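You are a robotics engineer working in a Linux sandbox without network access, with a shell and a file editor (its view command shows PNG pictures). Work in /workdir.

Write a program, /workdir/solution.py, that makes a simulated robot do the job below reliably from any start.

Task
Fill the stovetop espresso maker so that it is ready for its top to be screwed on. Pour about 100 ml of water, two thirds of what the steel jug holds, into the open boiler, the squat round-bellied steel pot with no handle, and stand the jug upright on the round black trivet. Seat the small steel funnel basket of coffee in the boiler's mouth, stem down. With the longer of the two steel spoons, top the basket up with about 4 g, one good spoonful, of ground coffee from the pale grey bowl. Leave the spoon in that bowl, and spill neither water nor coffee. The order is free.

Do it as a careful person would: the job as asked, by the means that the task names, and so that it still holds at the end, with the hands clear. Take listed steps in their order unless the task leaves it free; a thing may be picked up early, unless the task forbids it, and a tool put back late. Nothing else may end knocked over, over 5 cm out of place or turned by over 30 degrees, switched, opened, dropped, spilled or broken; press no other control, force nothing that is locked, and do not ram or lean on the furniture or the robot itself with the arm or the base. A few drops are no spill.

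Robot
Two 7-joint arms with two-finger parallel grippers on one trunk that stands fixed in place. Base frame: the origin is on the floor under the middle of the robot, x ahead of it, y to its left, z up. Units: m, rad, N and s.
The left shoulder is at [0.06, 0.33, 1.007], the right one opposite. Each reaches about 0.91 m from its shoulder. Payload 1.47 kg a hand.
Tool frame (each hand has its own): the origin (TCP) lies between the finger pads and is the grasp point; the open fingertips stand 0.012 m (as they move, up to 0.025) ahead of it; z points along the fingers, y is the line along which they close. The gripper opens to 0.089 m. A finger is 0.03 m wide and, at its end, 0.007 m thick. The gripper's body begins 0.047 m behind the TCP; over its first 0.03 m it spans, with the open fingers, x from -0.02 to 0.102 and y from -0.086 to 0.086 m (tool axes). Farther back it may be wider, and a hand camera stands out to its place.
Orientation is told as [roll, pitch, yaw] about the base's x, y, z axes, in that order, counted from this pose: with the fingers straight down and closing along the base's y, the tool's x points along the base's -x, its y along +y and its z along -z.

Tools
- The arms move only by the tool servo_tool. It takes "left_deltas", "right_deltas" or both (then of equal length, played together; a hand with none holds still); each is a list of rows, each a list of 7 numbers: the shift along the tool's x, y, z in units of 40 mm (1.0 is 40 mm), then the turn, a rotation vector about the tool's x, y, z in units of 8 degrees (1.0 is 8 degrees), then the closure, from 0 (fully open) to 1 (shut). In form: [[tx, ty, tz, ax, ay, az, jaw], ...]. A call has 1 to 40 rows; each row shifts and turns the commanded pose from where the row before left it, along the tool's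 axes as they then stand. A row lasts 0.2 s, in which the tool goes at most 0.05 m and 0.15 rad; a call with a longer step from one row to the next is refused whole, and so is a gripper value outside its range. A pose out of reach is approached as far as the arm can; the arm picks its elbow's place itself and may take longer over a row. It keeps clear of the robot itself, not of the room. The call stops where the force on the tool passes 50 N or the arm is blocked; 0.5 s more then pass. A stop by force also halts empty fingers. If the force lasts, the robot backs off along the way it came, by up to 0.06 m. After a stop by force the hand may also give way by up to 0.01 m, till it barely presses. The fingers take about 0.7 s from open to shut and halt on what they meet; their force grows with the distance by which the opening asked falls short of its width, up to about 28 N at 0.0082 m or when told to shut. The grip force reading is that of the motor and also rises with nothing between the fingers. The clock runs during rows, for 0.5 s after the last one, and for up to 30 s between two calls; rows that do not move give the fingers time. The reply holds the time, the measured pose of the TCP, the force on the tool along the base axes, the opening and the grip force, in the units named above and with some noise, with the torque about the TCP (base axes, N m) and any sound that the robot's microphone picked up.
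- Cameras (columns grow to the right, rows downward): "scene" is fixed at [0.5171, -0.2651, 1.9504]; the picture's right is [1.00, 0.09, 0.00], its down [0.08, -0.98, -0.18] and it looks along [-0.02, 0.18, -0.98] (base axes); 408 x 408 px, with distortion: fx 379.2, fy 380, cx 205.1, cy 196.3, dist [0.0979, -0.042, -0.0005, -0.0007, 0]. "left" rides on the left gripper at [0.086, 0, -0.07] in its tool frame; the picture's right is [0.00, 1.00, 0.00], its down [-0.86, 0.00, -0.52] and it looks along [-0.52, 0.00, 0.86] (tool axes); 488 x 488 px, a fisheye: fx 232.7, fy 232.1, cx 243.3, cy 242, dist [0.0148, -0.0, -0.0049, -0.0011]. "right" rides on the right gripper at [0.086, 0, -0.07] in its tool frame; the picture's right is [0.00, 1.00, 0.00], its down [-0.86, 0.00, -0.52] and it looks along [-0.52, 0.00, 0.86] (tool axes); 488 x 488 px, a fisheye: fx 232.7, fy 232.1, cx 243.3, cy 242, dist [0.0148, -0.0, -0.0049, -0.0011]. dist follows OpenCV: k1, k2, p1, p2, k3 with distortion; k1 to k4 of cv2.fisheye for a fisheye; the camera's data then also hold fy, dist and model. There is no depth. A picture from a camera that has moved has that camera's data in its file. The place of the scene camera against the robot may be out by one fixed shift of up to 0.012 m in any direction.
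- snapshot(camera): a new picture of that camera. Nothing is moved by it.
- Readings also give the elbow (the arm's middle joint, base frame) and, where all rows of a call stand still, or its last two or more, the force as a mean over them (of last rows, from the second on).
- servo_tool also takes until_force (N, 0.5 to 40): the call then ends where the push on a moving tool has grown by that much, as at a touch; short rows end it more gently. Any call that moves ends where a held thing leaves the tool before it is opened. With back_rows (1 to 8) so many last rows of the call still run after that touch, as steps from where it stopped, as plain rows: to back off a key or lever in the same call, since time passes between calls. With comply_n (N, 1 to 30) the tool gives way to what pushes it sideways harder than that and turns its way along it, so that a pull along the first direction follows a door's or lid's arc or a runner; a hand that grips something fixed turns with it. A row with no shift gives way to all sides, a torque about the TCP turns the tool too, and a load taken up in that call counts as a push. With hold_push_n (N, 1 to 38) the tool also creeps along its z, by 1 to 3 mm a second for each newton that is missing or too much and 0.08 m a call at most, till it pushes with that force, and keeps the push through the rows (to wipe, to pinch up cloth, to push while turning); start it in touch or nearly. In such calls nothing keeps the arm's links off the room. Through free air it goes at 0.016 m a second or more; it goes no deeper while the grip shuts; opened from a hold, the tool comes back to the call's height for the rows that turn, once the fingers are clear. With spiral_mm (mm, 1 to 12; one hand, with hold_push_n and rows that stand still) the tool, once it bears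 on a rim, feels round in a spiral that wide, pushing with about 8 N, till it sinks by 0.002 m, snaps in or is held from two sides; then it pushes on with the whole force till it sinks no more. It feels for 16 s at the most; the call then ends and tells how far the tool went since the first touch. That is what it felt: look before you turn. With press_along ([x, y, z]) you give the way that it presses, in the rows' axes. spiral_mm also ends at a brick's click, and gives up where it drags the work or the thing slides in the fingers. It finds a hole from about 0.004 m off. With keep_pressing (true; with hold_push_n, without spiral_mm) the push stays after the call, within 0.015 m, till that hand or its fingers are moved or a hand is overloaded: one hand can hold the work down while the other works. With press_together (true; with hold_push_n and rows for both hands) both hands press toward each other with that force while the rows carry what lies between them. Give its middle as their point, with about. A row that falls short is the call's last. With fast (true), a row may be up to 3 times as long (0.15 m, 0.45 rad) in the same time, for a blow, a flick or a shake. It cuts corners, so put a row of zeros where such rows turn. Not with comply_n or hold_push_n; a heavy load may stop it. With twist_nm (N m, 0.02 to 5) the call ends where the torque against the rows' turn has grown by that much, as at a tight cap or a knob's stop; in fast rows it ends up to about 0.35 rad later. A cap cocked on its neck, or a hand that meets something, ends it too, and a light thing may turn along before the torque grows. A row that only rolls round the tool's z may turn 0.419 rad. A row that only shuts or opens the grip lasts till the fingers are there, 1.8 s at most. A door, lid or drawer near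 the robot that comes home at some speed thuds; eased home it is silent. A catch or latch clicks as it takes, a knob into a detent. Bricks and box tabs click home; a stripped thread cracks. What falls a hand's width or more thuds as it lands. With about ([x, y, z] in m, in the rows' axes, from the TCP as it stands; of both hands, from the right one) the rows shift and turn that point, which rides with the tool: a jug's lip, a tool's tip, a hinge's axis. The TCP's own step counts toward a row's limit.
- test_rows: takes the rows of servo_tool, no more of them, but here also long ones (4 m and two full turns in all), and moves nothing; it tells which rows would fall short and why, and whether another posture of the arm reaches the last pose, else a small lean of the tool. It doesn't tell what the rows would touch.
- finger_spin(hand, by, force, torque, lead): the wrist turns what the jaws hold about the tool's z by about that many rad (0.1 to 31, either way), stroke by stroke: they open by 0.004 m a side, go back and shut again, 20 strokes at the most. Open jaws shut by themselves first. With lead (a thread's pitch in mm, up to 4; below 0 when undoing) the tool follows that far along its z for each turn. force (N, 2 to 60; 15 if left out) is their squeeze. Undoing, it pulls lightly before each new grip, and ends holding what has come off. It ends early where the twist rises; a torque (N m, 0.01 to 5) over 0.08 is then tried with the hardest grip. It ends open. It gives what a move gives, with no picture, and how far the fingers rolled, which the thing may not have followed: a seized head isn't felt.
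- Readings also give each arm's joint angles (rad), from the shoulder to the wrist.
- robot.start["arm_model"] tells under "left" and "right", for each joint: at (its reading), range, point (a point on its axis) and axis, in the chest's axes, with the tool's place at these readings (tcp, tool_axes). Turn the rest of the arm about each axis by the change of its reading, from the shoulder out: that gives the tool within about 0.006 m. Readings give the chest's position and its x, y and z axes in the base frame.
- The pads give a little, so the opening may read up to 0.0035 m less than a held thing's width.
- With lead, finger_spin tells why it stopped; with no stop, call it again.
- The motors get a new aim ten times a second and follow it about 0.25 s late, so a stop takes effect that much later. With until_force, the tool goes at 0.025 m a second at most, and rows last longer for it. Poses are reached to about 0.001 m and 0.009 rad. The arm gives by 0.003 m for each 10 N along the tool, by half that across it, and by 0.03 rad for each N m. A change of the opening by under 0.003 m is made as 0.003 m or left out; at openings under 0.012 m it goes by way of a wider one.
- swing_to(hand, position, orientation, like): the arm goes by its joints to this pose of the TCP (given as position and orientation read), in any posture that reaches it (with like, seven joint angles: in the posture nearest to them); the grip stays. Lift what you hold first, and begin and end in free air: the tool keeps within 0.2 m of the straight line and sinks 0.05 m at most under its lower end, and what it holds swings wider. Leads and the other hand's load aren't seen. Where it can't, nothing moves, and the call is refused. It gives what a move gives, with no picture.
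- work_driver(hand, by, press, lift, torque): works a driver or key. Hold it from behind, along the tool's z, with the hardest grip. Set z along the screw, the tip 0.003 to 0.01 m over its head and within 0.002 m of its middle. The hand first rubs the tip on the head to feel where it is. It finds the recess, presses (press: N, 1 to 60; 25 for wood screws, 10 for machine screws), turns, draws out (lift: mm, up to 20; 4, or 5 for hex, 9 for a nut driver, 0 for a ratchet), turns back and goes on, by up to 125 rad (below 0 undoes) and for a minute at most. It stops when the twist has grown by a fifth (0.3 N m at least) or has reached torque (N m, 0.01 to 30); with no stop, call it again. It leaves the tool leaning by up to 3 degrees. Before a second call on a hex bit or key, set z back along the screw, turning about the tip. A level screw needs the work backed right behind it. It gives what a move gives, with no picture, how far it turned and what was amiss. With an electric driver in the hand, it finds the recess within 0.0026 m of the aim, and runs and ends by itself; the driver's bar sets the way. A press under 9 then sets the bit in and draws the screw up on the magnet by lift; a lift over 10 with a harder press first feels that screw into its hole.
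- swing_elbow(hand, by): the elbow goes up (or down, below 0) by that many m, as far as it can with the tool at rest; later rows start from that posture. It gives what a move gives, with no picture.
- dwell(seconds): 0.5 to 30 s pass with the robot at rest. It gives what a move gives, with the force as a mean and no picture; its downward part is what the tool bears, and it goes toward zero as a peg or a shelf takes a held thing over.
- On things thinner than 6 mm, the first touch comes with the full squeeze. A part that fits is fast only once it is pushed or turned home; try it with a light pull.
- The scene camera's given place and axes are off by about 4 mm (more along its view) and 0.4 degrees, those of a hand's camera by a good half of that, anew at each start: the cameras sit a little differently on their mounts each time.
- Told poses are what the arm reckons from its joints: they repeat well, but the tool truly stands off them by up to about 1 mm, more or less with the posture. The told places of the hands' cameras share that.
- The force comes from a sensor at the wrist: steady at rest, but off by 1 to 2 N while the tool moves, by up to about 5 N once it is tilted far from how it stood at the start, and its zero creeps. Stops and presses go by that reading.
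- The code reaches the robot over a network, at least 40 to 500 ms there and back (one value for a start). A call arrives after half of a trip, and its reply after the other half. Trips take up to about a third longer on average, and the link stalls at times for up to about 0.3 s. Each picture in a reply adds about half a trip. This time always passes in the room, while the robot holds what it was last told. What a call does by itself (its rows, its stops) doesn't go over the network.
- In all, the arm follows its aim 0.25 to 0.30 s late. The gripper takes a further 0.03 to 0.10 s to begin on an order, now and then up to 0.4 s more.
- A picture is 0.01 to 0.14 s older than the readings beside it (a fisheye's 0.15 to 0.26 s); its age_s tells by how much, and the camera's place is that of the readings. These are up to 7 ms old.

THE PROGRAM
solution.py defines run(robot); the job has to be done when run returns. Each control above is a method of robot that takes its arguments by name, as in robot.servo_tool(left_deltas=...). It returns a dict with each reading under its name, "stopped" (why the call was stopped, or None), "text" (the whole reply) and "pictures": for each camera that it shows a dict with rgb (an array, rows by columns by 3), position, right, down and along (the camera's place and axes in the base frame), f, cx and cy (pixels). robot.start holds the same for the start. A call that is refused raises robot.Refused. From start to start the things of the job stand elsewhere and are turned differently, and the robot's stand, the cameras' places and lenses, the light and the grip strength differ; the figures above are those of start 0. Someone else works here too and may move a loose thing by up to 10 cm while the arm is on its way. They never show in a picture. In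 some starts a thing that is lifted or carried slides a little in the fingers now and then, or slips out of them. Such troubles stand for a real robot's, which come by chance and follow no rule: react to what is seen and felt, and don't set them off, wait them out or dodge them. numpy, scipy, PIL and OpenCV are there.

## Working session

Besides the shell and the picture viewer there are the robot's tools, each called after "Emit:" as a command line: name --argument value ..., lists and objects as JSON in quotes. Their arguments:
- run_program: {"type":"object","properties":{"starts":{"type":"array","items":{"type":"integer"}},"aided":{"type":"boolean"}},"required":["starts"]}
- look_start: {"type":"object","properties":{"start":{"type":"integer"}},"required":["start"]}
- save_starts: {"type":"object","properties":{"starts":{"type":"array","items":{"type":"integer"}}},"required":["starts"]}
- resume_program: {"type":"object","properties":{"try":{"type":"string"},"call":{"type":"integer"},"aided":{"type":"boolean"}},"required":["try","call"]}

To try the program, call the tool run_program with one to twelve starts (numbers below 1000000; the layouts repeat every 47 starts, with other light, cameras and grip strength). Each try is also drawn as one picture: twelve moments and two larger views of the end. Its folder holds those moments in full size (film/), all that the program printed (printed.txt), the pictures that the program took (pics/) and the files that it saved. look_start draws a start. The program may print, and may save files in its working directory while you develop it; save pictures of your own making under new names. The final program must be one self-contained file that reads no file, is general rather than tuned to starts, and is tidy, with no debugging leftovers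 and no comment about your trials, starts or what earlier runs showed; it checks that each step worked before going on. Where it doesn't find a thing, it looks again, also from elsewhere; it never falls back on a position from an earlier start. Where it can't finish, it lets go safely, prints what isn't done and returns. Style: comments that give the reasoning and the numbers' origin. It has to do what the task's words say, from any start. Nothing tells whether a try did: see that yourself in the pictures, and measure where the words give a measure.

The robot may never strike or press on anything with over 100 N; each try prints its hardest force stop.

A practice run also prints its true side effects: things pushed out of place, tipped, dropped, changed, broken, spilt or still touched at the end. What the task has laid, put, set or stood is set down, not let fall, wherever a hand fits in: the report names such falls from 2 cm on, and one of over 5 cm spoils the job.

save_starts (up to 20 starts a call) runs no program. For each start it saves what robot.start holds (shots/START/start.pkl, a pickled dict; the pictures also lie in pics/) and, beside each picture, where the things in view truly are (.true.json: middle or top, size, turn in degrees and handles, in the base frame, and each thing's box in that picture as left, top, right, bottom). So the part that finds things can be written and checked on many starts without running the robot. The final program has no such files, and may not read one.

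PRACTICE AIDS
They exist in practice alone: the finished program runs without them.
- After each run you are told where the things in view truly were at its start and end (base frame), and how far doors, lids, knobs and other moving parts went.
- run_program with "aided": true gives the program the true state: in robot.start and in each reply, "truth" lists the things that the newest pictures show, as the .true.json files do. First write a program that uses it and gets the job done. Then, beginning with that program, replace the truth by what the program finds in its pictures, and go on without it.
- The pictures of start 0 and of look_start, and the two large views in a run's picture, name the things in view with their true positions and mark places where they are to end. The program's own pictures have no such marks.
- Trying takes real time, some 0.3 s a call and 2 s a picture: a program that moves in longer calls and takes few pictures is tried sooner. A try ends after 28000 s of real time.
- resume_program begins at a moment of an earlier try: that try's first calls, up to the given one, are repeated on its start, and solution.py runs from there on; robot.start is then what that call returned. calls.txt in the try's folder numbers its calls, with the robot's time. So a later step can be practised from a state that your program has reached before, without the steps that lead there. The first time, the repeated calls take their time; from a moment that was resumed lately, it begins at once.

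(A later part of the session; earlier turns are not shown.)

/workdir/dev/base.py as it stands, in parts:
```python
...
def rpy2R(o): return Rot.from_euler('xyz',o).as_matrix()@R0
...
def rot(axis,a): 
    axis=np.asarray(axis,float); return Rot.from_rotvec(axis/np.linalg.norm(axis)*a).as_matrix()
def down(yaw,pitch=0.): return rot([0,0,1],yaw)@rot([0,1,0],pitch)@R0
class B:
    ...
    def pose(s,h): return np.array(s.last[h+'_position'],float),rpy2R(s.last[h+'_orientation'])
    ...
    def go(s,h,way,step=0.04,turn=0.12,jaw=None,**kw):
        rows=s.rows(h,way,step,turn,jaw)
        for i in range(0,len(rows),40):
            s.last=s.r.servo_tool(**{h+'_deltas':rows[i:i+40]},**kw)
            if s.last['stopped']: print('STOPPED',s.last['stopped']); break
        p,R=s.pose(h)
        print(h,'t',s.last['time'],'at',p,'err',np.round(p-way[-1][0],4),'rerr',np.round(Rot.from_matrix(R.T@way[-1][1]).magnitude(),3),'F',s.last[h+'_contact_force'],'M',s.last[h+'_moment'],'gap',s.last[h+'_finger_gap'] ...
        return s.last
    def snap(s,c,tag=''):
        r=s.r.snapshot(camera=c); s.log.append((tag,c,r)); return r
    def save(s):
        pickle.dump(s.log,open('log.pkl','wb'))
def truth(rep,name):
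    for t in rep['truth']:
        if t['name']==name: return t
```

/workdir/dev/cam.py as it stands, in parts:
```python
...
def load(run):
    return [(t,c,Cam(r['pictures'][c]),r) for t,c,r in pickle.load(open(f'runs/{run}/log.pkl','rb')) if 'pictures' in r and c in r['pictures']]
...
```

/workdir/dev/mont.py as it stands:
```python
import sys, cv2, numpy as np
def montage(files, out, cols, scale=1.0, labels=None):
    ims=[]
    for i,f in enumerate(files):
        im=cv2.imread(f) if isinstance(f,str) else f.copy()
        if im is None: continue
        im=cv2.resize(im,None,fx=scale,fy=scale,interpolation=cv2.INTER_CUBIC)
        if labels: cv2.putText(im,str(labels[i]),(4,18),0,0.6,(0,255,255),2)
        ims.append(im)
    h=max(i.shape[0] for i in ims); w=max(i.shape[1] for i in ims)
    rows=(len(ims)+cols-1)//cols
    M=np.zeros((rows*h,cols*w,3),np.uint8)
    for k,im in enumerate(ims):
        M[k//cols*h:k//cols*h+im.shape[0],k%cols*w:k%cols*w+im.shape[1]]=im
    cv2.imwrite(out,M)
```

```bash
cd /workdir; cat runs/011_start16/printed.txt | cut -c1-210
```

```text
left t 4.2 at [0.3598 0.2796 1.1196] err [-0.0002 -0.0004 -0.0004] rerr 0.006 F [-1.2, -0.5, 1.7] M [0.25, -0.05, 0.15] gap 0.0888 0.1 q [0.384, -0.799, -0.595, 2.405, 0.494, 1.37, -1.557]
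right t 10.7 at [ 0.3265 -0.1509  1.058 ] err [0.0001 0.0001 0.    ] rerr 0.005 F [-0.2, -0.2, 0.1] M [0.03, -0.02, 0.01] gap 0.0888 0.0 q [0.099, -0.588, 0.37, 2.272, 0.199, 1.429, 0.597]
    pre ([0.345, -0.155, 0.965], -12.0, 0, [0.91, 1.02])
right t 12.4 at [ 0.3267 -0.1506  0.9979] err [ 0.0003  0.0004 -0.0001] rerr 0.004 F [-0.2, 0.0, 0.0] M [0.0, -0.02, 0.0] gap 0.0888 0.1 q [0.112, -0.581, 0.398, 2.436, 0.222, 1.258, 0.592]
STOPPED stopped in row 8 (right hand): the force on the tool changed by as much as was asked; the commanded pose now lies on the row's line, as far along as the tool got
right t 14.8 at [ 0.327  -0.1514  0.9732] err [ 0.0006 -0.0004  0.0052] rerr 0.008 F [-0.5, -0.1, 0.7] M [-0.02, -0.06, 0.0] gap 0.0888 0.0 q [0.119, -0.565, 0.405, 2.498, 0.232, 1.183, 0.578]
    touch ([0.345, -0.155, 0.965], -12.0, 0, [0.91, 1.02])
right t 15.9 at [ 0.3256 -0.1513  0.9752] err [-0.0008 -0.0003  0.    ] rerr 0.009 F [-0.3, 0.0, 0.0] M [-0.01, -0.04, 0.0] gap 0.0888 0.0 q [0.12, -0.581, 0.401, 2.503, 0.239, 1.185, 0.583]
   W 18.7 [-0.21, 0.04, 0.0] [-0.01, -0.02, 0.0]
right t 20.2 at [ 0.3267 -0.1503  0.9783] err [0.0003 0.0007 0.0031] rerr 0.007 F [-3.3, -1.6, 6.0] M [-0.01, -0.06, 0.01] gap 0.0784 27.9 q [0.117, -0.571, 0.41, 2.485, 0.227, 1.196, 0.595]
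    grip ([0.345, -0.154, 0.965], -12.0, 0, [0.91, 1.02])
right t 21.5 at [ 0.3264 -0.1518  0.9925] err [-0.     -0.0008 -0.0027] rerr 0.007 F [-0.5, -0.1, -3.5] M [0.01, -0.06, 0.0] gap 0.0784 28.1 q [0.117, -0.578, 0.391, 2.45, 0.225, 1.246, 0.578]
   W 24.2 [-0.31, -0.03, -3.68] [0.01, -0.04, -0.01]
    lift ([0.345, -0.155, 0.979], -12.0, 1, [0.923, 1.035])
right t 30.9 at [0.3925 0.1358 1.0181] err [ 0.0007 -0.0003 -0.0017] rerr 0.008 F [-2.6, 0.4, -2.3] M [-0.16, -0.11, -0.2] gap 0.0784 28.1 q [0.232, -0.07, 0.716, 2.243, -0.78, 0.29, 1.035]
   W 33.7 [-2.81, 0.47, -1.95] [-0.19, -0.1, -0.22]
   W 35.3 [-2.83, 0.47, -1.96] [-0.17, -0.11, -0.21]
    ref ([0.411, 0.15, 1.022], 35.0, 42, [0.939, 1.105])
    ref ([0.411, 0.15, 1.022], 35.0, 42, [0.939, 1.105])
right t 36.8 at [0.3916 0.1364 1.0155] err [-0.0002  0.0004  0.0003] rerr 0.006 F [-2.8, 0.5, -1.9] M [-0.19, -0.07, -0.24] gap 0.0784 27.4 q [0.188, -0.068, 0.745, 2.251, -1.014, 0.248, 1.251]
right t 38.9 at [0.3914 0.1354 1.0171] err [ 0.0002 -0.0003  0.0004] rerr 0.005 F [-3.4, 0.5, -1.9] M [-0.2, -0.07, -0.3] gap 0.0784 27.6 q [0.133, -0.077, 0.778, 2.25, -1.4, 0.206, 1.621]
    f54 ([0.409, 0.149, 1.024], 34.0, 51, [0.941, 1.108])
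   W 41.9 [-3.39, 0.52, -1.82] [-0.2, -0.04, -0.28]
   W 43.5 [-3.38, 0.5, -1.83] [-0.19, -0.08, -0.3]
   W 45.1 [-3.39, 0.52, -1.83] [-0.19, -0.07, -0.28]
right t 46.4 at [0.3924 0.1358 1.02  ] err [ 0.0006 -0.0003  0.0002] rerr 0.008 F [-3.0, 0.5, -2.0] M [-0.16, -0.14, -0.23] gap 0.0784 27.9 q [0.23, -0.075, 0.712, 2.248, -0.798, 0.274, 1.051]
   W 49.2 [-2.9, 0.4, -2.04] [-0.17, -0.13, -0.23]
    ref ([0.411, 0.15, 1.023], 35.0, 42, [0.94, 1.106])
right t 50.8 at [0.3914 0.1363 1.016 ] err [-0.0001  0.0005 -0.0001] rerr 0.011 F [-3.1, 0.6, -1.7] M [-0.21, -0.04, -0.27] gap 0.0784 27.3 q [0.154, -0.072, 0.771, 2.251, -1.229, 0.234, 1.457]
right t 53.1 at [0.3901 0.1347 1.0179] err [-0.0004 -0.0005 -0.0002] rerr 0.006 F [-3.5, 0.5, -1.8] M [-0.2, -0.03, -0.31] gap 0.0784 27.6 q [0.124, -0.084, 0.799, 2.243, -1.649, 0.23, 1.878]
    f58 ([0.408, 0.148, 1.026], 34.0, 54, [0.943, 1.11])
   W 56.1 [-3.5, 0.63, -1.74] [-0.21, -0.01, -0.31]
   W 57.7 [-3.52, 0.61, -1.75] [-0.21, -0.03, -0.32]
   W 59.3 [-3.52, 0.61, -1.75] [-0.21, -0.02, -0.32]
right t 60.8 at [0.3915 0.1364 1.0204] err [-0.0003  0.0003  0.0006] rerr 0.012 F [-3.0, 0.8, -1.8] M [-0.19, -0.1, -0.22] gap 0.0784 27.6 q [0.229, -0.077, 0.717, 2.248, -0.806, 0.278, 1.054]
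   W 63.6 [-2.95, 0.45, -2.11] [-0.15, -0.13, -0.22]
    ref ([0.411, 0.15, 1.024], 35.0, 41, [0.941, 1.106])
right t 65.5 at [0.3922 0.1344 1.0167] err [ 0.0011 -0.0012 -0.0004] rerr 0.004 F [-3.1, 0.3, -2.2] M [-0.18, -0.05, -0.26] gap 0.0784 27.7 q [0.117, -0.077, 0.792, 2.248, -1.459, 0.208, 1.679]
right t 67.8 at [0.3886 0.1347 1.0188] err [-0.0013 -0.     -0.0005] rerr 0.006 F [-3.4, 0.7, -1.9] M [-0.21, 0.01, -0.33] gap 0.0784 27.3 q [0.122, -0.091, 0.815, 2.243, -1.808, 0.257, 2.037]
    f61 ([0.406, 0.148, 1.029], 34.0, 56, [0.946, 1.111])
   W 70.8 [-3.57, 0.79, -1.79] [-0.21, 0.0, -0.34]
   W 72.4 [-3.57, 0.77, -1.78] [-0.22, -0.01, -0.36]
   W 74.0 [-3.57, 0.76, -1.77] [-0.23, 0.0, -0.37]
right t 75.7 at [0.3923 0.1368 1.0203] err [0.0005 0.0007 0.0005] rerr 0.009 F [-3.0, 0.6, -2.1] M [-0.19, -0.12, -0.24] gap 0.0784 27.5 q [0.22, -0.072, 0.728, 2.241, -0.805, 0.288, 1.061]
   W 78.5 [-2.94, 0.54, -2.0] [-0.17, -0.12, -0.23]
    ref ([0.412, 0.151, 1.024], 34.0, 40, [0.941, 1.106])
right t 80.6 at [0.3904 0.135  1.0187] err [-0.0001 -0.0002  0.0006] rerr 0.005 F [-3.5, 0.6, -1.4] M [-0.22, 0.0, -0.31] gap 0.0784 28.7 q [0.101, -0.084, 0.819, 2.241, -1.646, 0.223, 1.864]
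right t 82.9 at [0.3895 0.134  1.0205] err [ 0.0004 -0.0002 -0.    ] rerr 0.006 F [-4.0, 1.0, -1.5] M [-0.26, 0.04, -0.42] gap 0.0784 27.4 q [0.016, -0.108, 0.927, 2.244, -1.967, 0.274, 2.213]
    f64 ([0.407, 0.147, 1.031], 34.0, 58, [0.948, 1.113])
   W 85.8 [-3.87, 0.9, -1.39] [-0.27, 0.07, -0.39]
   W 87.5 [-3.88, 0.93, -1.38] [-0.27, 0.07, -0.4]
   W 89.1 [-3.9, 0.92, -1.37] [-0.26, 0.05, -0.39]
right t 91.0 at [0.3912 0.1363 1.0196] err [-0.0006  0.0002 -0.0002] rerr 0.008 F [-2.9, 0.6, -1.9] M [-0.19, -0.1, -0.23] gap 0.0784 26.9 q [0.138, -0.084, 0.808, 2.248, -0.789, 0.276, 1.051]
   W 93.8 [-3.02, 0.63, -1.97] [-0.19, -0.13, -0.24]
    ref ([0.411, 0.151, 1.023], 35.0, 39, [0.94, 1.105])
right t 96.1 at [0.3902 0.1348 1.0197] err [0.0003 0.0001 0.0004] rerr 0.008 F [-3.5, 0.8, -1.7] M [-0.23, 0.02, -0.35] gap 0.0784 27.9 q [-0.016, -0.103, 0.939, 2.238, -1.81, 0.229, 2.044]
right t 98.3 at [0.3881 0.1332 1.0214] err [-0.     -0.0003 -0.0004] rerr 0.002 F [-3.9, 0.9, -1.6] M [-0.24, 0.06, -0.42] gap 0.0784 27.1 q [0.026, -0.122, 0.941, 2.262, -2.091, 0.326, 2.351]
    f67 ([0.406, 0.146, 1.033], 35.0, 60, [0.951, 1.115])
   W 101.3 [-3.94, 0.75, -1.49] [-0.23, 0.08, -0.39]
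   W 103.0 [-3.94, 0.73, -1.49] [-0.24, 0.07, -0.41]
   W 104.6 [-3.95, 0.76, -1.5] [-0.24, 0.07, -0.4]
right t 106.7 at [0.392  0.1358 1.02  ] err [ 0.0002 -0.0003  0.0002] rerr 0.005 F [-2.8, 0.5, -2.0] M [-0.17, -0.11, -0.22] gap 0.0784 27.2 q [0.134, -0.086, 0.81, 2.25, -0.773, 0.274, 1.033]
   W 109.4 [-2.96, 0.47, -2.03] [-0.18, -0.12, -0.24]
    ref ([0.412, 0.15, 1.022], 35.0, 37, [0.94, 1.104])
    ref ([0.412, 0.15, 1.022], 35.0, 37, [0.94, 1.104])
right t 114.7 at [ 0.5602 -0.2524  1.0461] err [-0.0018 -0.0004  0.0001] rerr 0.004 F [-0.5, 0.6, -3.4] M [-0.05, -0.07, 0.01] gap 0.0784 28.1 q [-0.206, 0.099, 0.38, 1.703, -0.037, 1.347, 0.394]
    triv ([0.579, -0.257, 1.03], -13.0, 9, [0.966, 1.094])
   W 117.7 [-0.32, 0.03, -3.52] [-0.01, -0.06, 0.01]
right t 119.0 at [ 0.562  -0.2525  1.0052] err [ 0.     -0.0005 -0.0008] rerr 0.004 F [-0.4, 0.0, -3.4] M [0.01, -0.06, 0.01] gap 0.0784 27.5 q [-0.202, 0.115, 0.375, 1.801, -0.045, 1.236, 0.4]
STOPPED stopped in row 5 (right hand): the force on the tool changed by as much as was asked; the commanded pose now lies on the row's line, as far along as the tool got
right t 120.7 at [ 0.5623 -0.2523  1.0006] err [ 0.0003 -0.0003  0.0146] rerr 0.004 F [-0.3, 0.0, -3.7] M [0.0, -0.05, 0.0] gap 0.0784 27.7 q [-0.201, 0.119, 0.375, 1.81, -0.047, 1.223, 0.401]
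    set ([0.581, -0.256, 0.986], -13.0, 4, [0.926, 1.046])
right t 122.0 at [ 0.5625 -0.2522  1.001 ] err [0.0002 0.0001 0.0004] rerr 0.002 F [-0.3, 0.0, 0.0] M [0.01, -0.05, 0.01] gap 0.0888 0.0 q [-0.201, 0.119, 0.375, 1.808, -0.047, 1.223, 0.401]
right t 123.2 at [ 0.5618 -0.2517  1.0818] err [-0.0005  0.0006  0.0012] rerr 0.004 F [-0.6, 0.2, 0.1] M [-0.03, -0.08, 0.0] gap 0.0888 0.1 q [-0.187, 0.112, 0.372, 1.587, -0.047, 1.452, 0.401]
    left ([0.581, -0.256, 0.983], -13.0, 0, [0.928, 1.038])
```

View /workdir/runs/011_start16/film.png

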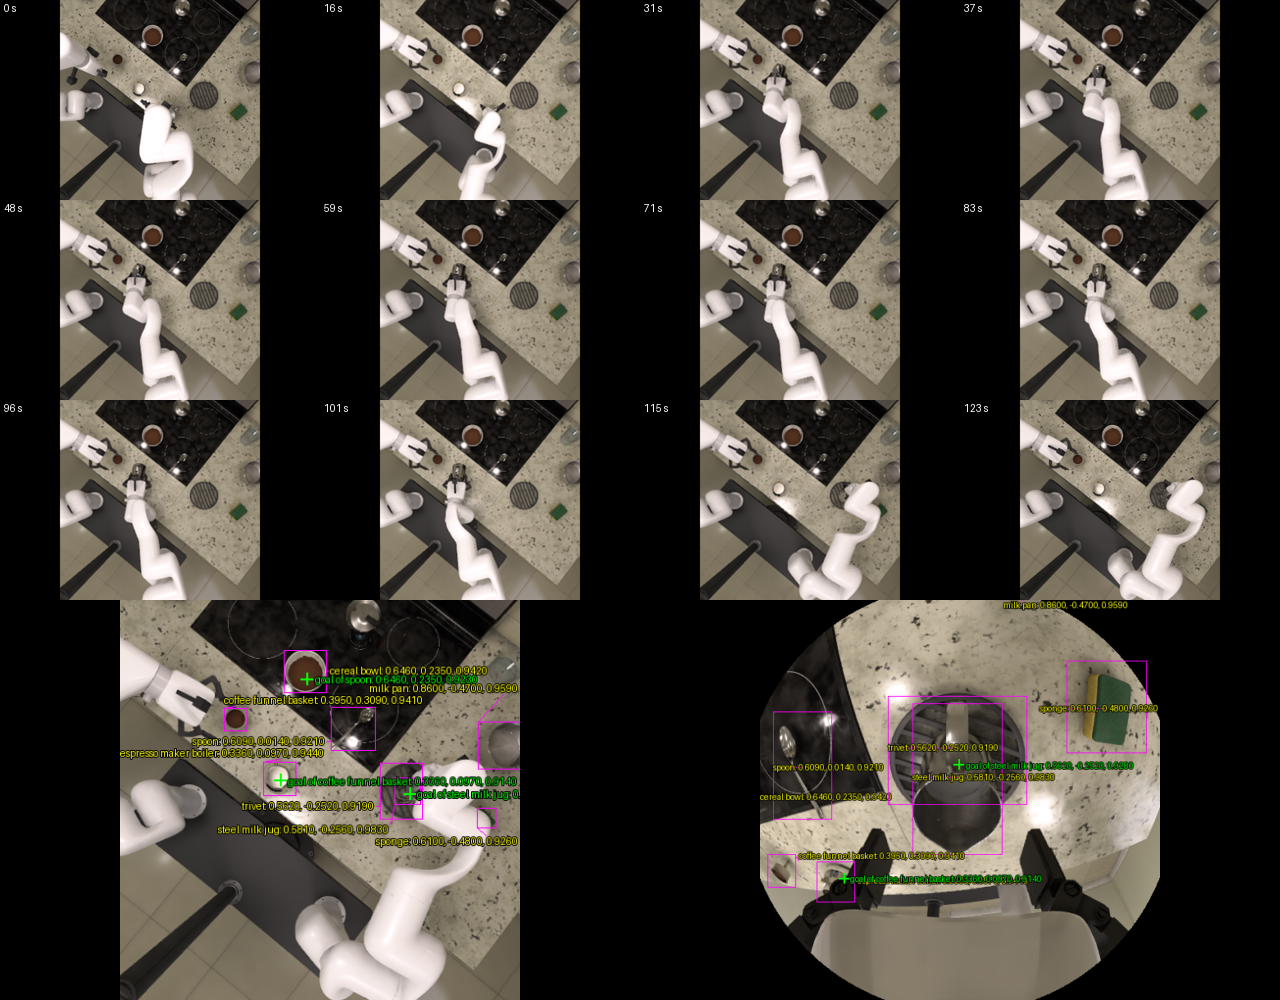

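```bash
cd /workdir; python -c "
import sys; sys.path.insert(0,'dev')
from mont import *
import glob
f=sorted(glob.glob('runs/011_start16/pics/*_*.png'))[3:]
print(f)
r=[x for x in f if 'right' in x]; l=[x for x in f if 'left' in x]
f=[r[1],r[2],r[3],r[4],r[9],r[10],l[0],l[-2],r[11]]
montage(f,'tmp/m1.png',3,0.9,[x[-14:] for x in f])"
```

```text
['runs/011_start16/pics/004_right.png', 'runs/011_start16/pics/007_right.png', 'runs/011_start16/pics/013_right.png', 'runs/011_start16/pics/018_right.png', 'runs/011_start16/pics/024_left.png', 'runs/011_start16/pics/025_right.png', 'runs/011_start16/pics/029_left.png', 'runs/011_start16/pics/039_right.png', 'runs/011_start16/pics/043_left.png', 'runs/011_start16/pics/052_right.png', 'runs/011_start16/pics/056_left.png', 'runs/011_start16/pics/066_right.png', 'runs/011_start16/pics/070_left.png', 'runs/011_start16/pics/079_right.png', 'runs/011_start16/pics/083_left.png', 'runs/011_start16/pics/093_right.png', 'runs/011_start16/pics/094_left.png', 'runs/011_start16/pics/097_right.png', 'runs/011_start16/pics/102_right.png', 'runs/011_start16/pics/106_right.png']
```

View /workdir/tmp/m1.png

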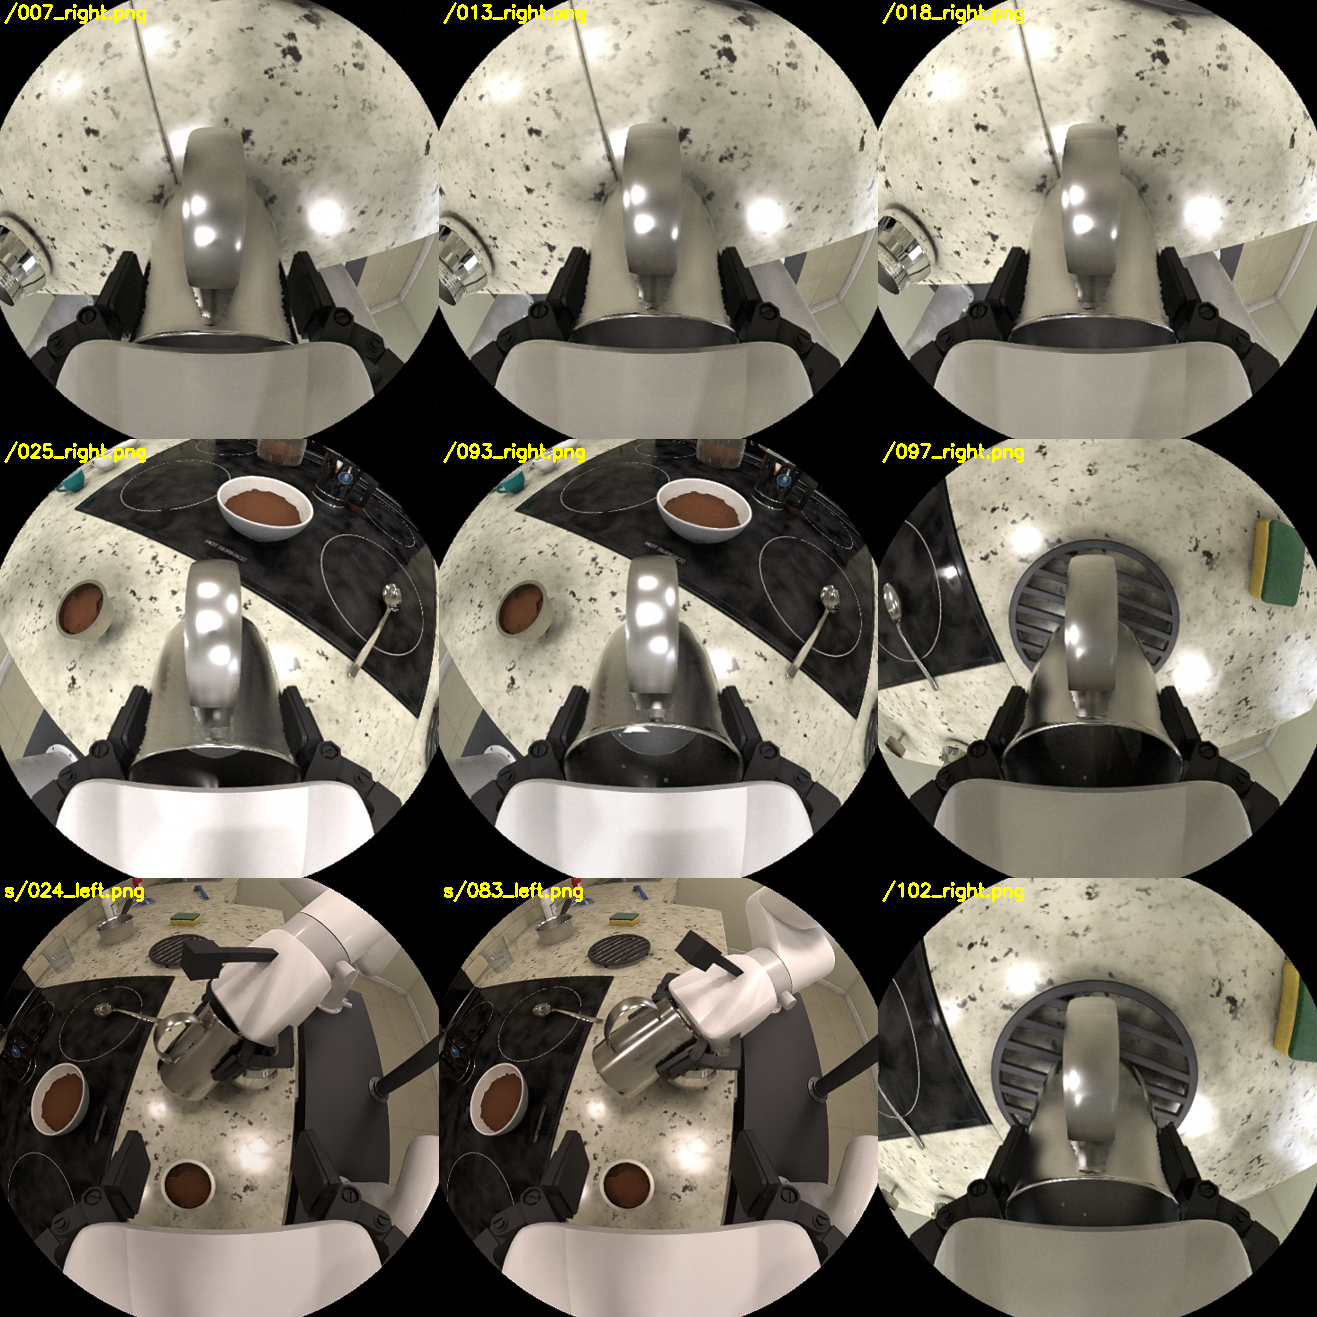

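```bash
cd /workdir; cat > dev/e9.py <<'E'
def run(robot):
    b=B(robot); st=robot.start; pi=np.pi; Z=np.array([0,0,1.]); rad=np.radians
    T={t['name']:t for t in st['truth']}
    jug=np.array(T['steel milk jug']['centre']); boi=np.array(T['moka pot']['top']); bas=np.array(T['coffee funnel basket']['centre']); tr=np.array(T['trivet'].get('top',T['trivet'].get('centre')))
    jy=rad(T['steel milk jug']['yaw']); h=np.array([np.cos(jy),np.sin(jy),0]); ax=jug-0.019*h; ax[2]=0.91
    D=[]
    def sn(hd,tag,name='steel milk jug'):
        r=b.snap(hd,tag); r['pose']=b.pose('right'); r['lpose']=b.pose('left')
        t=truth(r,name); print('   ',tag,t and (t['centre'],t['yaw'],t['tilt'],t['foot_top_z'])); return t
    def W(tag,n=1,s=1.0,hd='right'):
        for i in range(n):
            r=robot.dwell(seconds=s); print('   W',tag,r['time'],r[hd+'_mean force'],r[hd+'_moment'],r[hd+'_orientation'],r['text'].split('\n')[-1][:80]); D.append((tag,{k:v for k,v in r.items() if k not in('pictures','truth')}))
    G=down(jy+pi); tcp=ax+Z*0.068
    b.go('left',[([0.3,0.4,1.25],down(0.8)),([0.36,0.28,1.12],down(rad(100),0.9))])
    b.go('right',[([0.35,-0.2,1.2],down(-1.5))])
    rng=np.random.default_rng(0)
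    for i in range(12):
        R=down(-2.4+rng.uniform(-.5,.5),rng.uniform(-.3,1.1))@rot([1,0,0],rng.uniform(-.5,.5))
        b.go('right',[([0.45,-0.15,1.18],R)]); W('free')
    b.go('right',[([0.35,-0.2,1.2],down(-2.5)),(tcp+Z*0.08,G)],jaw=0.0)
    b.go('right',[(tcp+Z*0.02,G)],step=0.02)
    b.go('right',[(tcp-Z*0.01,G)],step=0.004,until_force=2)
    p,R=b.pose('right'); tcp[2]=p[2]+0.001
    b.go('right',[(tcp,G)]); W('empty')
    b.go('right',[(tcp,G)],jaw=1.0); sn('right','grip')
    b.go('right',[(tcp+Z*0.02,G)],step=0.01); W('full'); sn('right','lift')
    tip=G.T@(ax-0.0445*h+Z*0.113-tcp)
    az=rad(215); s=np.array([np.cos(az),np.sin(az),0])
    def at(phi,back=0.0,up=0.0):
        Q=down(az,rad(phi)); c=np.array([boi[0],boi[1],0.978+0.010+0.029/np.tan(rad(max(phi-4,45)))+up])-(0.005+back)*s
        return (c-Q@tip,Q)
    b.go('right',[(tcp+Z*0.09,G),at(0,0.04,0.07)],step=0.02,turn=0.08); W('full')
    b.go('right',[at(20,0.02,0.04)],step=0.02,turn=0.06); W('full')
    b.go('right',[at(45,0.0,0.005)],step=0.02,turn=0.06); W('full'); t=sn('right','ref')
    for phi in (55,62,66,70,73,76,79,82,85,88,92):
        b.go('right',[at(phi)],step=0.01,turn=0.03); sn('left','f%d'%phi); W('p%d'%phi,3,0.5); sn('right','f%d'%phi)
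    b.go('right',[at(45,0.0,0.005)],step=0.01,turn=0.06); W('end')
    b.go('right',[at(20,0.02,0.04),at(0,0.04,0.07)],step=0.02,turn=0.06); W('end'); sn('right','end')
    b.go('right',[(np.array([tr[0],tr[1],0.928+0.068+0.05]),G)],step=0.03,turn=0.08); sn('right','triv'); W('end'); sn('left','boiler')
    b.go('right',[(np.array([tr[0],tr[1],0.928+0.068+0.01]),G)],step=0.02)
    b.go('right',[(np.array([tr[0],tr[1],0.928+0.068-0.01]),G)],step=0.002,until_force=3); sn('right','set')
    p,R=b.pose('right'); b.go('right',[(p,R)],jaw=0.0); b.go('right',[(p+Z*0.08,R)]); sn('right','left'); W('empty')
    b.save(); pickle.dump(D,open('D.pkl','wb'))
E
cat dev/base.py dev/e9.py > solution.py
```

```text
(no output)
```

Emit:
run_program --starts '[16]' --aided true

```text
start 16: the program ran to its end; ended at 163 s after 125 calls; force stops 0; side effects: none; picture: runs/012_start16/film.png
truly, at the start (base frame, m): steel milk jug middle [0.345, -0.155, 0.965], turned -12.0 degrees; espresso maker boiler middle [0.336, 0.097, 0.944], turned -179.0 degrees; trivet top [0.562, -0.252, 0.928], turned -122.0 degrees; coffee funnel basket middle [0.395, 0.309, 0.941], turned -65.0 degrees; moka pot top [0.336, 0.097, 0.914], turned -179.0 degrees; spoon middle [0.609, 0.014, 0.921], turned -8.0 degrees; cereal bowl middle [0.646, 0.235, 0.942], turned 112.0 degrees
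truly, at the end (base frame, m): steel milk jug middle [0.571, -0.253, 0.983], turned -12.0 degrees; espresso maker boiler middle [0.336, 0.097, 0.944], turned -179.0 degrees; trivet top [0.562, -0.252, 0.928], turned -122.0 degrees; coffee funnel basket middle [0.395, 0.309, 0.941], turned -65.0 degrees; moka pot top [0.336, 0.097, 0.914], turned -179.0 degrees; spoon middle [0.609, 0.014, 0.921], turned -8.0 degrees; cereal bowl middle [0.646, 0.235, 0.942], turned 112.0 degrees; trivet middle [0.562, -0.252, 0.919], turned -122.0 degrees; sponge middle [0.61, -0.48, 0.926]; milk pan middle [0.86, -0.47, 0.959], turned -80.0 degrees
truly, parts that move: cloth cupboard drawer slides from 0 (shut) to 475 (open) mm: 0 at the start, 0 to 0 on the way, 0 at the end
0], [0.0, 1.0, 0.0], [0.0, 0.0, 1.0]]
    f92 ([0.392, 0.136, 1.054], 32.0, 80, [0.983, 1.126])
right t 143.3 at [0.3936 0.1372 1.0184] err [-0.0005 -0.0005 -0.0006] rerr 0.006 F [-2.9, 0.5, -0.8] M [-0.17, -0.11, -0.22] gap 0.0784 27.7 q [0.264, -0.059, 0.684, 2.236, -0.829, 0.291, 1.079]
   W end 145.0 [-2.92, 0.65, -0.88] [-0.17, -0.12, -0.22] [0.002, 0.789, -2.532] chest axes: [[1.0, 0.0, 0.0], [0.0, 1.0, 0.0], [0.0, 0.0, 1.0]]
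right t 148.5 at [0.4092 0.1489 1.0389] err [-0.0001  0.0006  0.0006] rerr 0.002 F [-0.4, -0.1, -2.5] M [0.01, -0.07, 0.01] gap 0.0784 27.6 q [0.431, 0.51, 0.735, 1.274, -0.333, 1.478, 0.52]
   W end 150.1 [-0.46, -0.04, -2.5] [0.01, -0.07, 0.01] [-0.004, 0.002, -2.531] chest axes: [[1.0, 0.0, 0.0], [0.0, 1.0, 0.0], [0.0, 0.0, 1.0]]
    end ([0.424, 0.16, 1.022], 35.0, 12, [0.955, 1.089])
right t 154.0 at [ 0.5623 -0.2522  1.0457] err [ 0.0003 -0.0002 -0.0003] rerr 0.002 F [-0.1, 0.2, -2.4] M [-0.02, -0.02, 0.01] gap 0.0784 27.5 q [-0.192, 0.106, 0.368, 1.695, -0.038, 1.349, 0.391]
    triv ([0.58, -0.255, 1.029], -12.0, 12, [0.961, 1.096])
   W end 155.8 [-0.23, 0.14, -2.55] [-0.01, -0.04, 0.01] [0.0, -0.002, 2.932] chest axes: [[1.0, 0.0, 0.0], [0.0, 1.0, 0.0], [0.0, 0.0, 1.0]]
    boiler ([0.58, -0.255, 1.029], -12.0, 12, [0.961, 1.096])
right t 157.3 at [ 0.5616 -0.2517  1.0054] err [-0.0004  0.0003 -0.0006] rerr 0.002 F [-0.3, -0.1, -2.5] M [0.01, -0.04, 0.01] gap 0.0784 26.9 q [-0.188, 0.113, 0.363, 1.801, -0.042, 1.236, 0.394]
STOPPED stopped in row 4 (right hand): the force on the tool changed by as much as was asked; the commanded pose now lies on the row's line, as far along as the tool got
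right t 158.7 at [ 0.5617 -0.2519  1.0034] err [-0.0003  0.0001  0.0174] rerr 0.003 F [-0.2, 0.1, -2.6] M [-0.01, -0.04, 0.01] gap 0.0784 26.9 q [-0.188, 0.115, 0.361, 1.805, -0.044, 1.232, 0.396]
    set ([0.58, -0.255, 0.987], -12.0, 8, [0.924, 1.051])
right t 160.0 at [ 0.5619 -0.2518  1.0039] err [0.0002 0.0001 0.0005] rerr 0.001 F [-0.3, 0.0, 0.0] M [0.01, -0.05, 0.01] gap 0.0888 0.2 q [-0.188, 0.115, 0.363, 1.805, -0.044, 1.232, 0.396]
right t 161.1 at [ 0.5612 -0.2524  1.0821] err [-0.0005 -0.0005 -0.0013] rerr 0.001 F [-0.2, -0.2, -0.3] M [0.02, -0.02, 0.02] gap 0.0888 0.1 q [-0.178, 0.11, 0.358, 1.588, -0.038, 1.454, 0.391]
    left ([0.571, -0.253, 0.983], -12.0, 0, [0.928, 1.038])
   W empty 162.9 [-0.32, -0.05, -0.01] [0.0, -0.04, 0.01] [0.0, -0.002, 2.932] chest axes: [[1.0, 0.0, 0.0], [0.0, 1.0, 0.0], [0.0, 0.0, 1.0]]
```

```bash
cd /workdir; cat > dev/f1.py <<'E'
import sys; sys.path.insert(0,'dev')
from base import *
np.set_printoptions(precision=3,suppress=True,linewidth=150)
D=pickle.load(open(f'runs/{sys.argv[1]}/D.pkl','rb'))
tags=[t for t,r in D]; F=np.array([r['right_mean force'] for t,r in D]); Rs=np.array([rpy2R(r['right_orientation']) for t,r in D]); T=np.array([r['time'] for t,r in D])
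g=Rs[:,2,:]  # world z in tool
Ft=np.einsum('nji,nj->ni',Rs,F)
use=np.array([t in('free','empty') for t in tags])
X=np.c_[g,np.ones(len(g)),T/100]
M=np.linalg.lstsq(X[use],Ft[use],rcond=None)[0]; print(M)
res=np.einsum('nij,nj->ni',Rs,Ft-X@M)
for t,tt,r,f,R in zip(tags,T,res,F,Rs): print(t,tt,r,f,round(np.degrees(np.arccos(-R[2,2])),1))
E
python dev/f1.py 012_start16; grep -E "^    (f|ref|lift|end)" runs/012_start16/printed.txt | uniq | cut -c1-100
```

```text
[[-0.985 -3.475 -1.9  ]
 [ 0.17   0.196 -0.46 ]
 [ 3.225  1.699 -3.958]
 [ 2.604  1.378 -3.652]
 [ 0.246  0.349 -0.191]]
free 11.5 [-0.397  0.055 -0.233] [-0.95  0.15  0.06] 26.7
free 15.7 [-0.539  0.181 -0.215] [-3.2   0.55  1.86] 52.2
free 18.9 [0.078 0.231 0.138] [-2.58  0.32  1.4 ] 41.6
free 22.0 [0.248 0.375 0.561] [-3.15  0.57  1.69] 54.0
free 26.5 [0.319 0.214 0.003] [ 0.64 -0.34 -0.68] 19.5
free 32.0 [-0.309 -0.455 -0.195] [-3.28  0.61  1.5 ] 51.8
free 36.6 [-0.03  -0.657 -0.426] [-1.04  0.2   0.06] 31.6
free 40.1 [-0.431 -0.513  0.064] [-2.44  0.5   1.33] 37.3
free 43.8 [-0.207 -0.019 -0.205] [-0.92 -0.15  0.61] 31.4
free 47.1 [ 0.179  1.113 -0.043] [-1.91  0.2   1.3 ] 38.5
free 50.9 [-0.307  0.036  0.215] [-1.38  0.24  0.57] 25.0
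free 53.8 [-0.107  0.04   0.288] [-1.86  0.26  0.82] 27.1
empty 63.6 [ 0.133 -0.262  0.061] [-0.3  -0.06 -0.12] 0.1
full 68.0 [ 0.136 -0.174 -3.611] [-0.29 -0.01 -3.79] 0.2
full 75.3 [ 0.035  0.015 -3.427] [-0.35 -0.19 -3.59] 0.3
full 79.0 [-0.055 -0.434 -3.174] [-1.34  0.03 -2.68] 19.8
full 82.9 [-0.203 -0.115 -3.481] [-2.81  0.49 -1.94] 45.0
p55 86.3 [-0.233  0.327 -3.521] [-3.49  0.67 -1.61] 55.2
p55 87.5 [-0.245  0.351 -3.505] [-3.5   0.69 -1.59] 55.2
p55 88.6 [-0.267  0.354 -3.508] [-3.52  0.69 -1.59] 55.2
p62 91.8 [-0.089  0.791 -3.704] [-3.81  0.84 -1.6 ] 62.1
p62 92.9 [-0.091  0.794 -3.727] [-3.81  0.84 -1.62] 62.1
p62 94.1 [-0.123  0.798 -3.731] [-3.84  0.84 -1.62] 62.1
p66 96.9 [ 0.06   1.143 -3.739] [-3.94  0.96 -1.54] 66.2
p66 98.0 [ 0.069  1.147 -3.752] [-3.93  0.96 -1.55] 66.2
p66 99.2 [ 0.067  1.151 -3.735] [-3.93  0.96 -1.53] 66.2
p70 102.8 [ 0.178  1.258 -3.619] [-4.09  0.85 -1.38] 69.9
p70 103.9 [ 0.187  1.292 -3.642] [-4.08  0.88 -1.4 ] 69.9
p70 105.1 [ 0.165  1.316 -3.626] [-4.1   0.9  -1.38] 69.9
p73 107.7 [ 0.272  1.602 -3.699] [-4.21  0.97 -1.43] 73.0
p73 108.8 [ 0.29   1.585 -3.722] [-4.19  0.95 -1.45] 73.0
p73 110.0 [ 0.279  1.6   -3.716] [-4.2   0.96 -1.44] 73.0
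p76 112.6 [ 0.468  1.711 -3.82 ] [-4.25  0.85 -1.56] 76.2
p76 113.7 [ 0.497  1.725 -3.813] [-4.22  0.86 -1.55] 76.2
p76 114.9 [ 0.466  1.73  -3.806] [-4.25  0.86 -1.54] 76.2
p79 117.5 [ 0.43   2.088 -3.642] [-4.47  1.03 -1.4 ] 78.7
p79 118.6 [ 0.409  2.102 -3.625] [-4.49  1.04 -1.38] 78.7
p79 119.8 [ 0.408  2.076 -3.599] [-4.49  1.01 -1.35] 78.7
p82 122.4 [ 0.46   2.435 -3.375] [-4.69  1.12 -1.19] 82.1
p82 123.5 [ 0.469  2.419 -3.317] [-4.68  1.1  -1.13] 82.1
p82 124.7 [ 0.478  2.413 -3.291] [-4.67  1.09 -1.1 ] 82.1
p85 127.3 [ 0.632  2.611 -2.966] [-4.71  1.05 -0.84] 84.9
p85 128.4 [ 0.651  2.625 -2.909] [-4.69  1.06 -0.78] 84.9
p85 129.6 [ 0.65   2.619 -2.902] [-4.69  1.05 -0.77] 84.9
p88 132.2 [ 0.819  3.015 -2.52 ] [-4.74  1.17 -0.49] 88.1
p88 133.3 [ 0.838  3.01  -2.493] [-4.72  1.16 -0.46] 88.1
p88 134.4 [ 0.848  3.014 -2.476] [-4.71  1.16 -0.44] 88.1
p92 137.3 [2.144 3.427 0.444] [-3.67  1.25  2.31] 91.9
p92 138.4 [2.233 3.522 0.741] [-3.58  1.34  2.61] 91.9
p92 139.6 [2.019 3.442 0.856] [-3.79  1.26  2.73] 91.8
end 145.0 [-0.446  0.202 -2.625] [-2.92  0.65 -0.88] 45.2
end 150.1 [-0.363  0.265 -2.482] [-0.46 -0.04 -2.5 ] 0.3
end 155.8 [ 0.048  0.315 -2.539] [-0.23  0.14 -2.55] 0.1
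empty 162.9 [-0.054  0.153 -0.013] [-0.32 -0.05 -0.01] 0.1
    lift ([0.343, -0.156, 0.976], -12.0, 1, [0.921, 1.032])
    ref ([0.414, 0.152, 1.02], 35.0, 33, [0.94, 1.101])
    f55 ([0.413, 0.152, 1.026], 35.0, 43, [0.943, 1.109])
    f62 ([0.412, 0.151, 1.031], 34.0, 50, [0.947, 1.114])
    f62 ([0.411, 0.151, 1.031], 34.0, 50, [0.948, 1.114])
    f66 ([0.409, 0.149, 1.034], 34.0, 54, [0.951, 1.118])
    f66 ([0.41, 0.149, 1.034], 34.0, 54, [0.951, 1.118])
    f70 ([0.409, 0.148, 1.036], 34.0, 58, [0.954, 1.118])
    f70 ([0.409, 0.148, 1.036], 34.0, 58, [0.954, 1.119])
    f73 ([0.405, 0.147, 1.04], 34.0, 61, [0.958, 1.122])
    f73 ([0.406, 0.147, 1.04], 34.0, 61, [0.958, 1.122])
    f76 ([0.405, 0.145, 1.043], 34.0, 64, [0.963, 1.124])
    f79 ([0.402, 0.144, 1.044], 34.0, 67, [0.965, 1.124])
    f79 ([0.403, 0.144, 1.044], 34.0, 67, [0.965, 1.124])
    f82 ([0.4, 0.142, 1.047], 34.0, 70, [0.969, 1.124])
    f85 ([0.398, 0.141, 1.049], 33.0, 73, [0.973, 1.125])
    f85 ([0.398, 0.141, 1.05], 33.0, 73, [0.973, 1.126])
    f88 ([0.395, 0.14, 1.052], 32.0, 76, [0.978, 1.127])
    f88 ([0.396, 0.14, 1.052], 32.0, 76, [0.978, 1.127])
    f92 ([0.392, 0.136, 1.055], 32.0, 80, [0.983, 1.126])
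    f92 ([0.392, 0.136, 1.054], 32.0, 80, [0.983, 1.126])
    end ([0.424, 0.16, 1.022], 35.0, 12, [0.955, 1.089])
```

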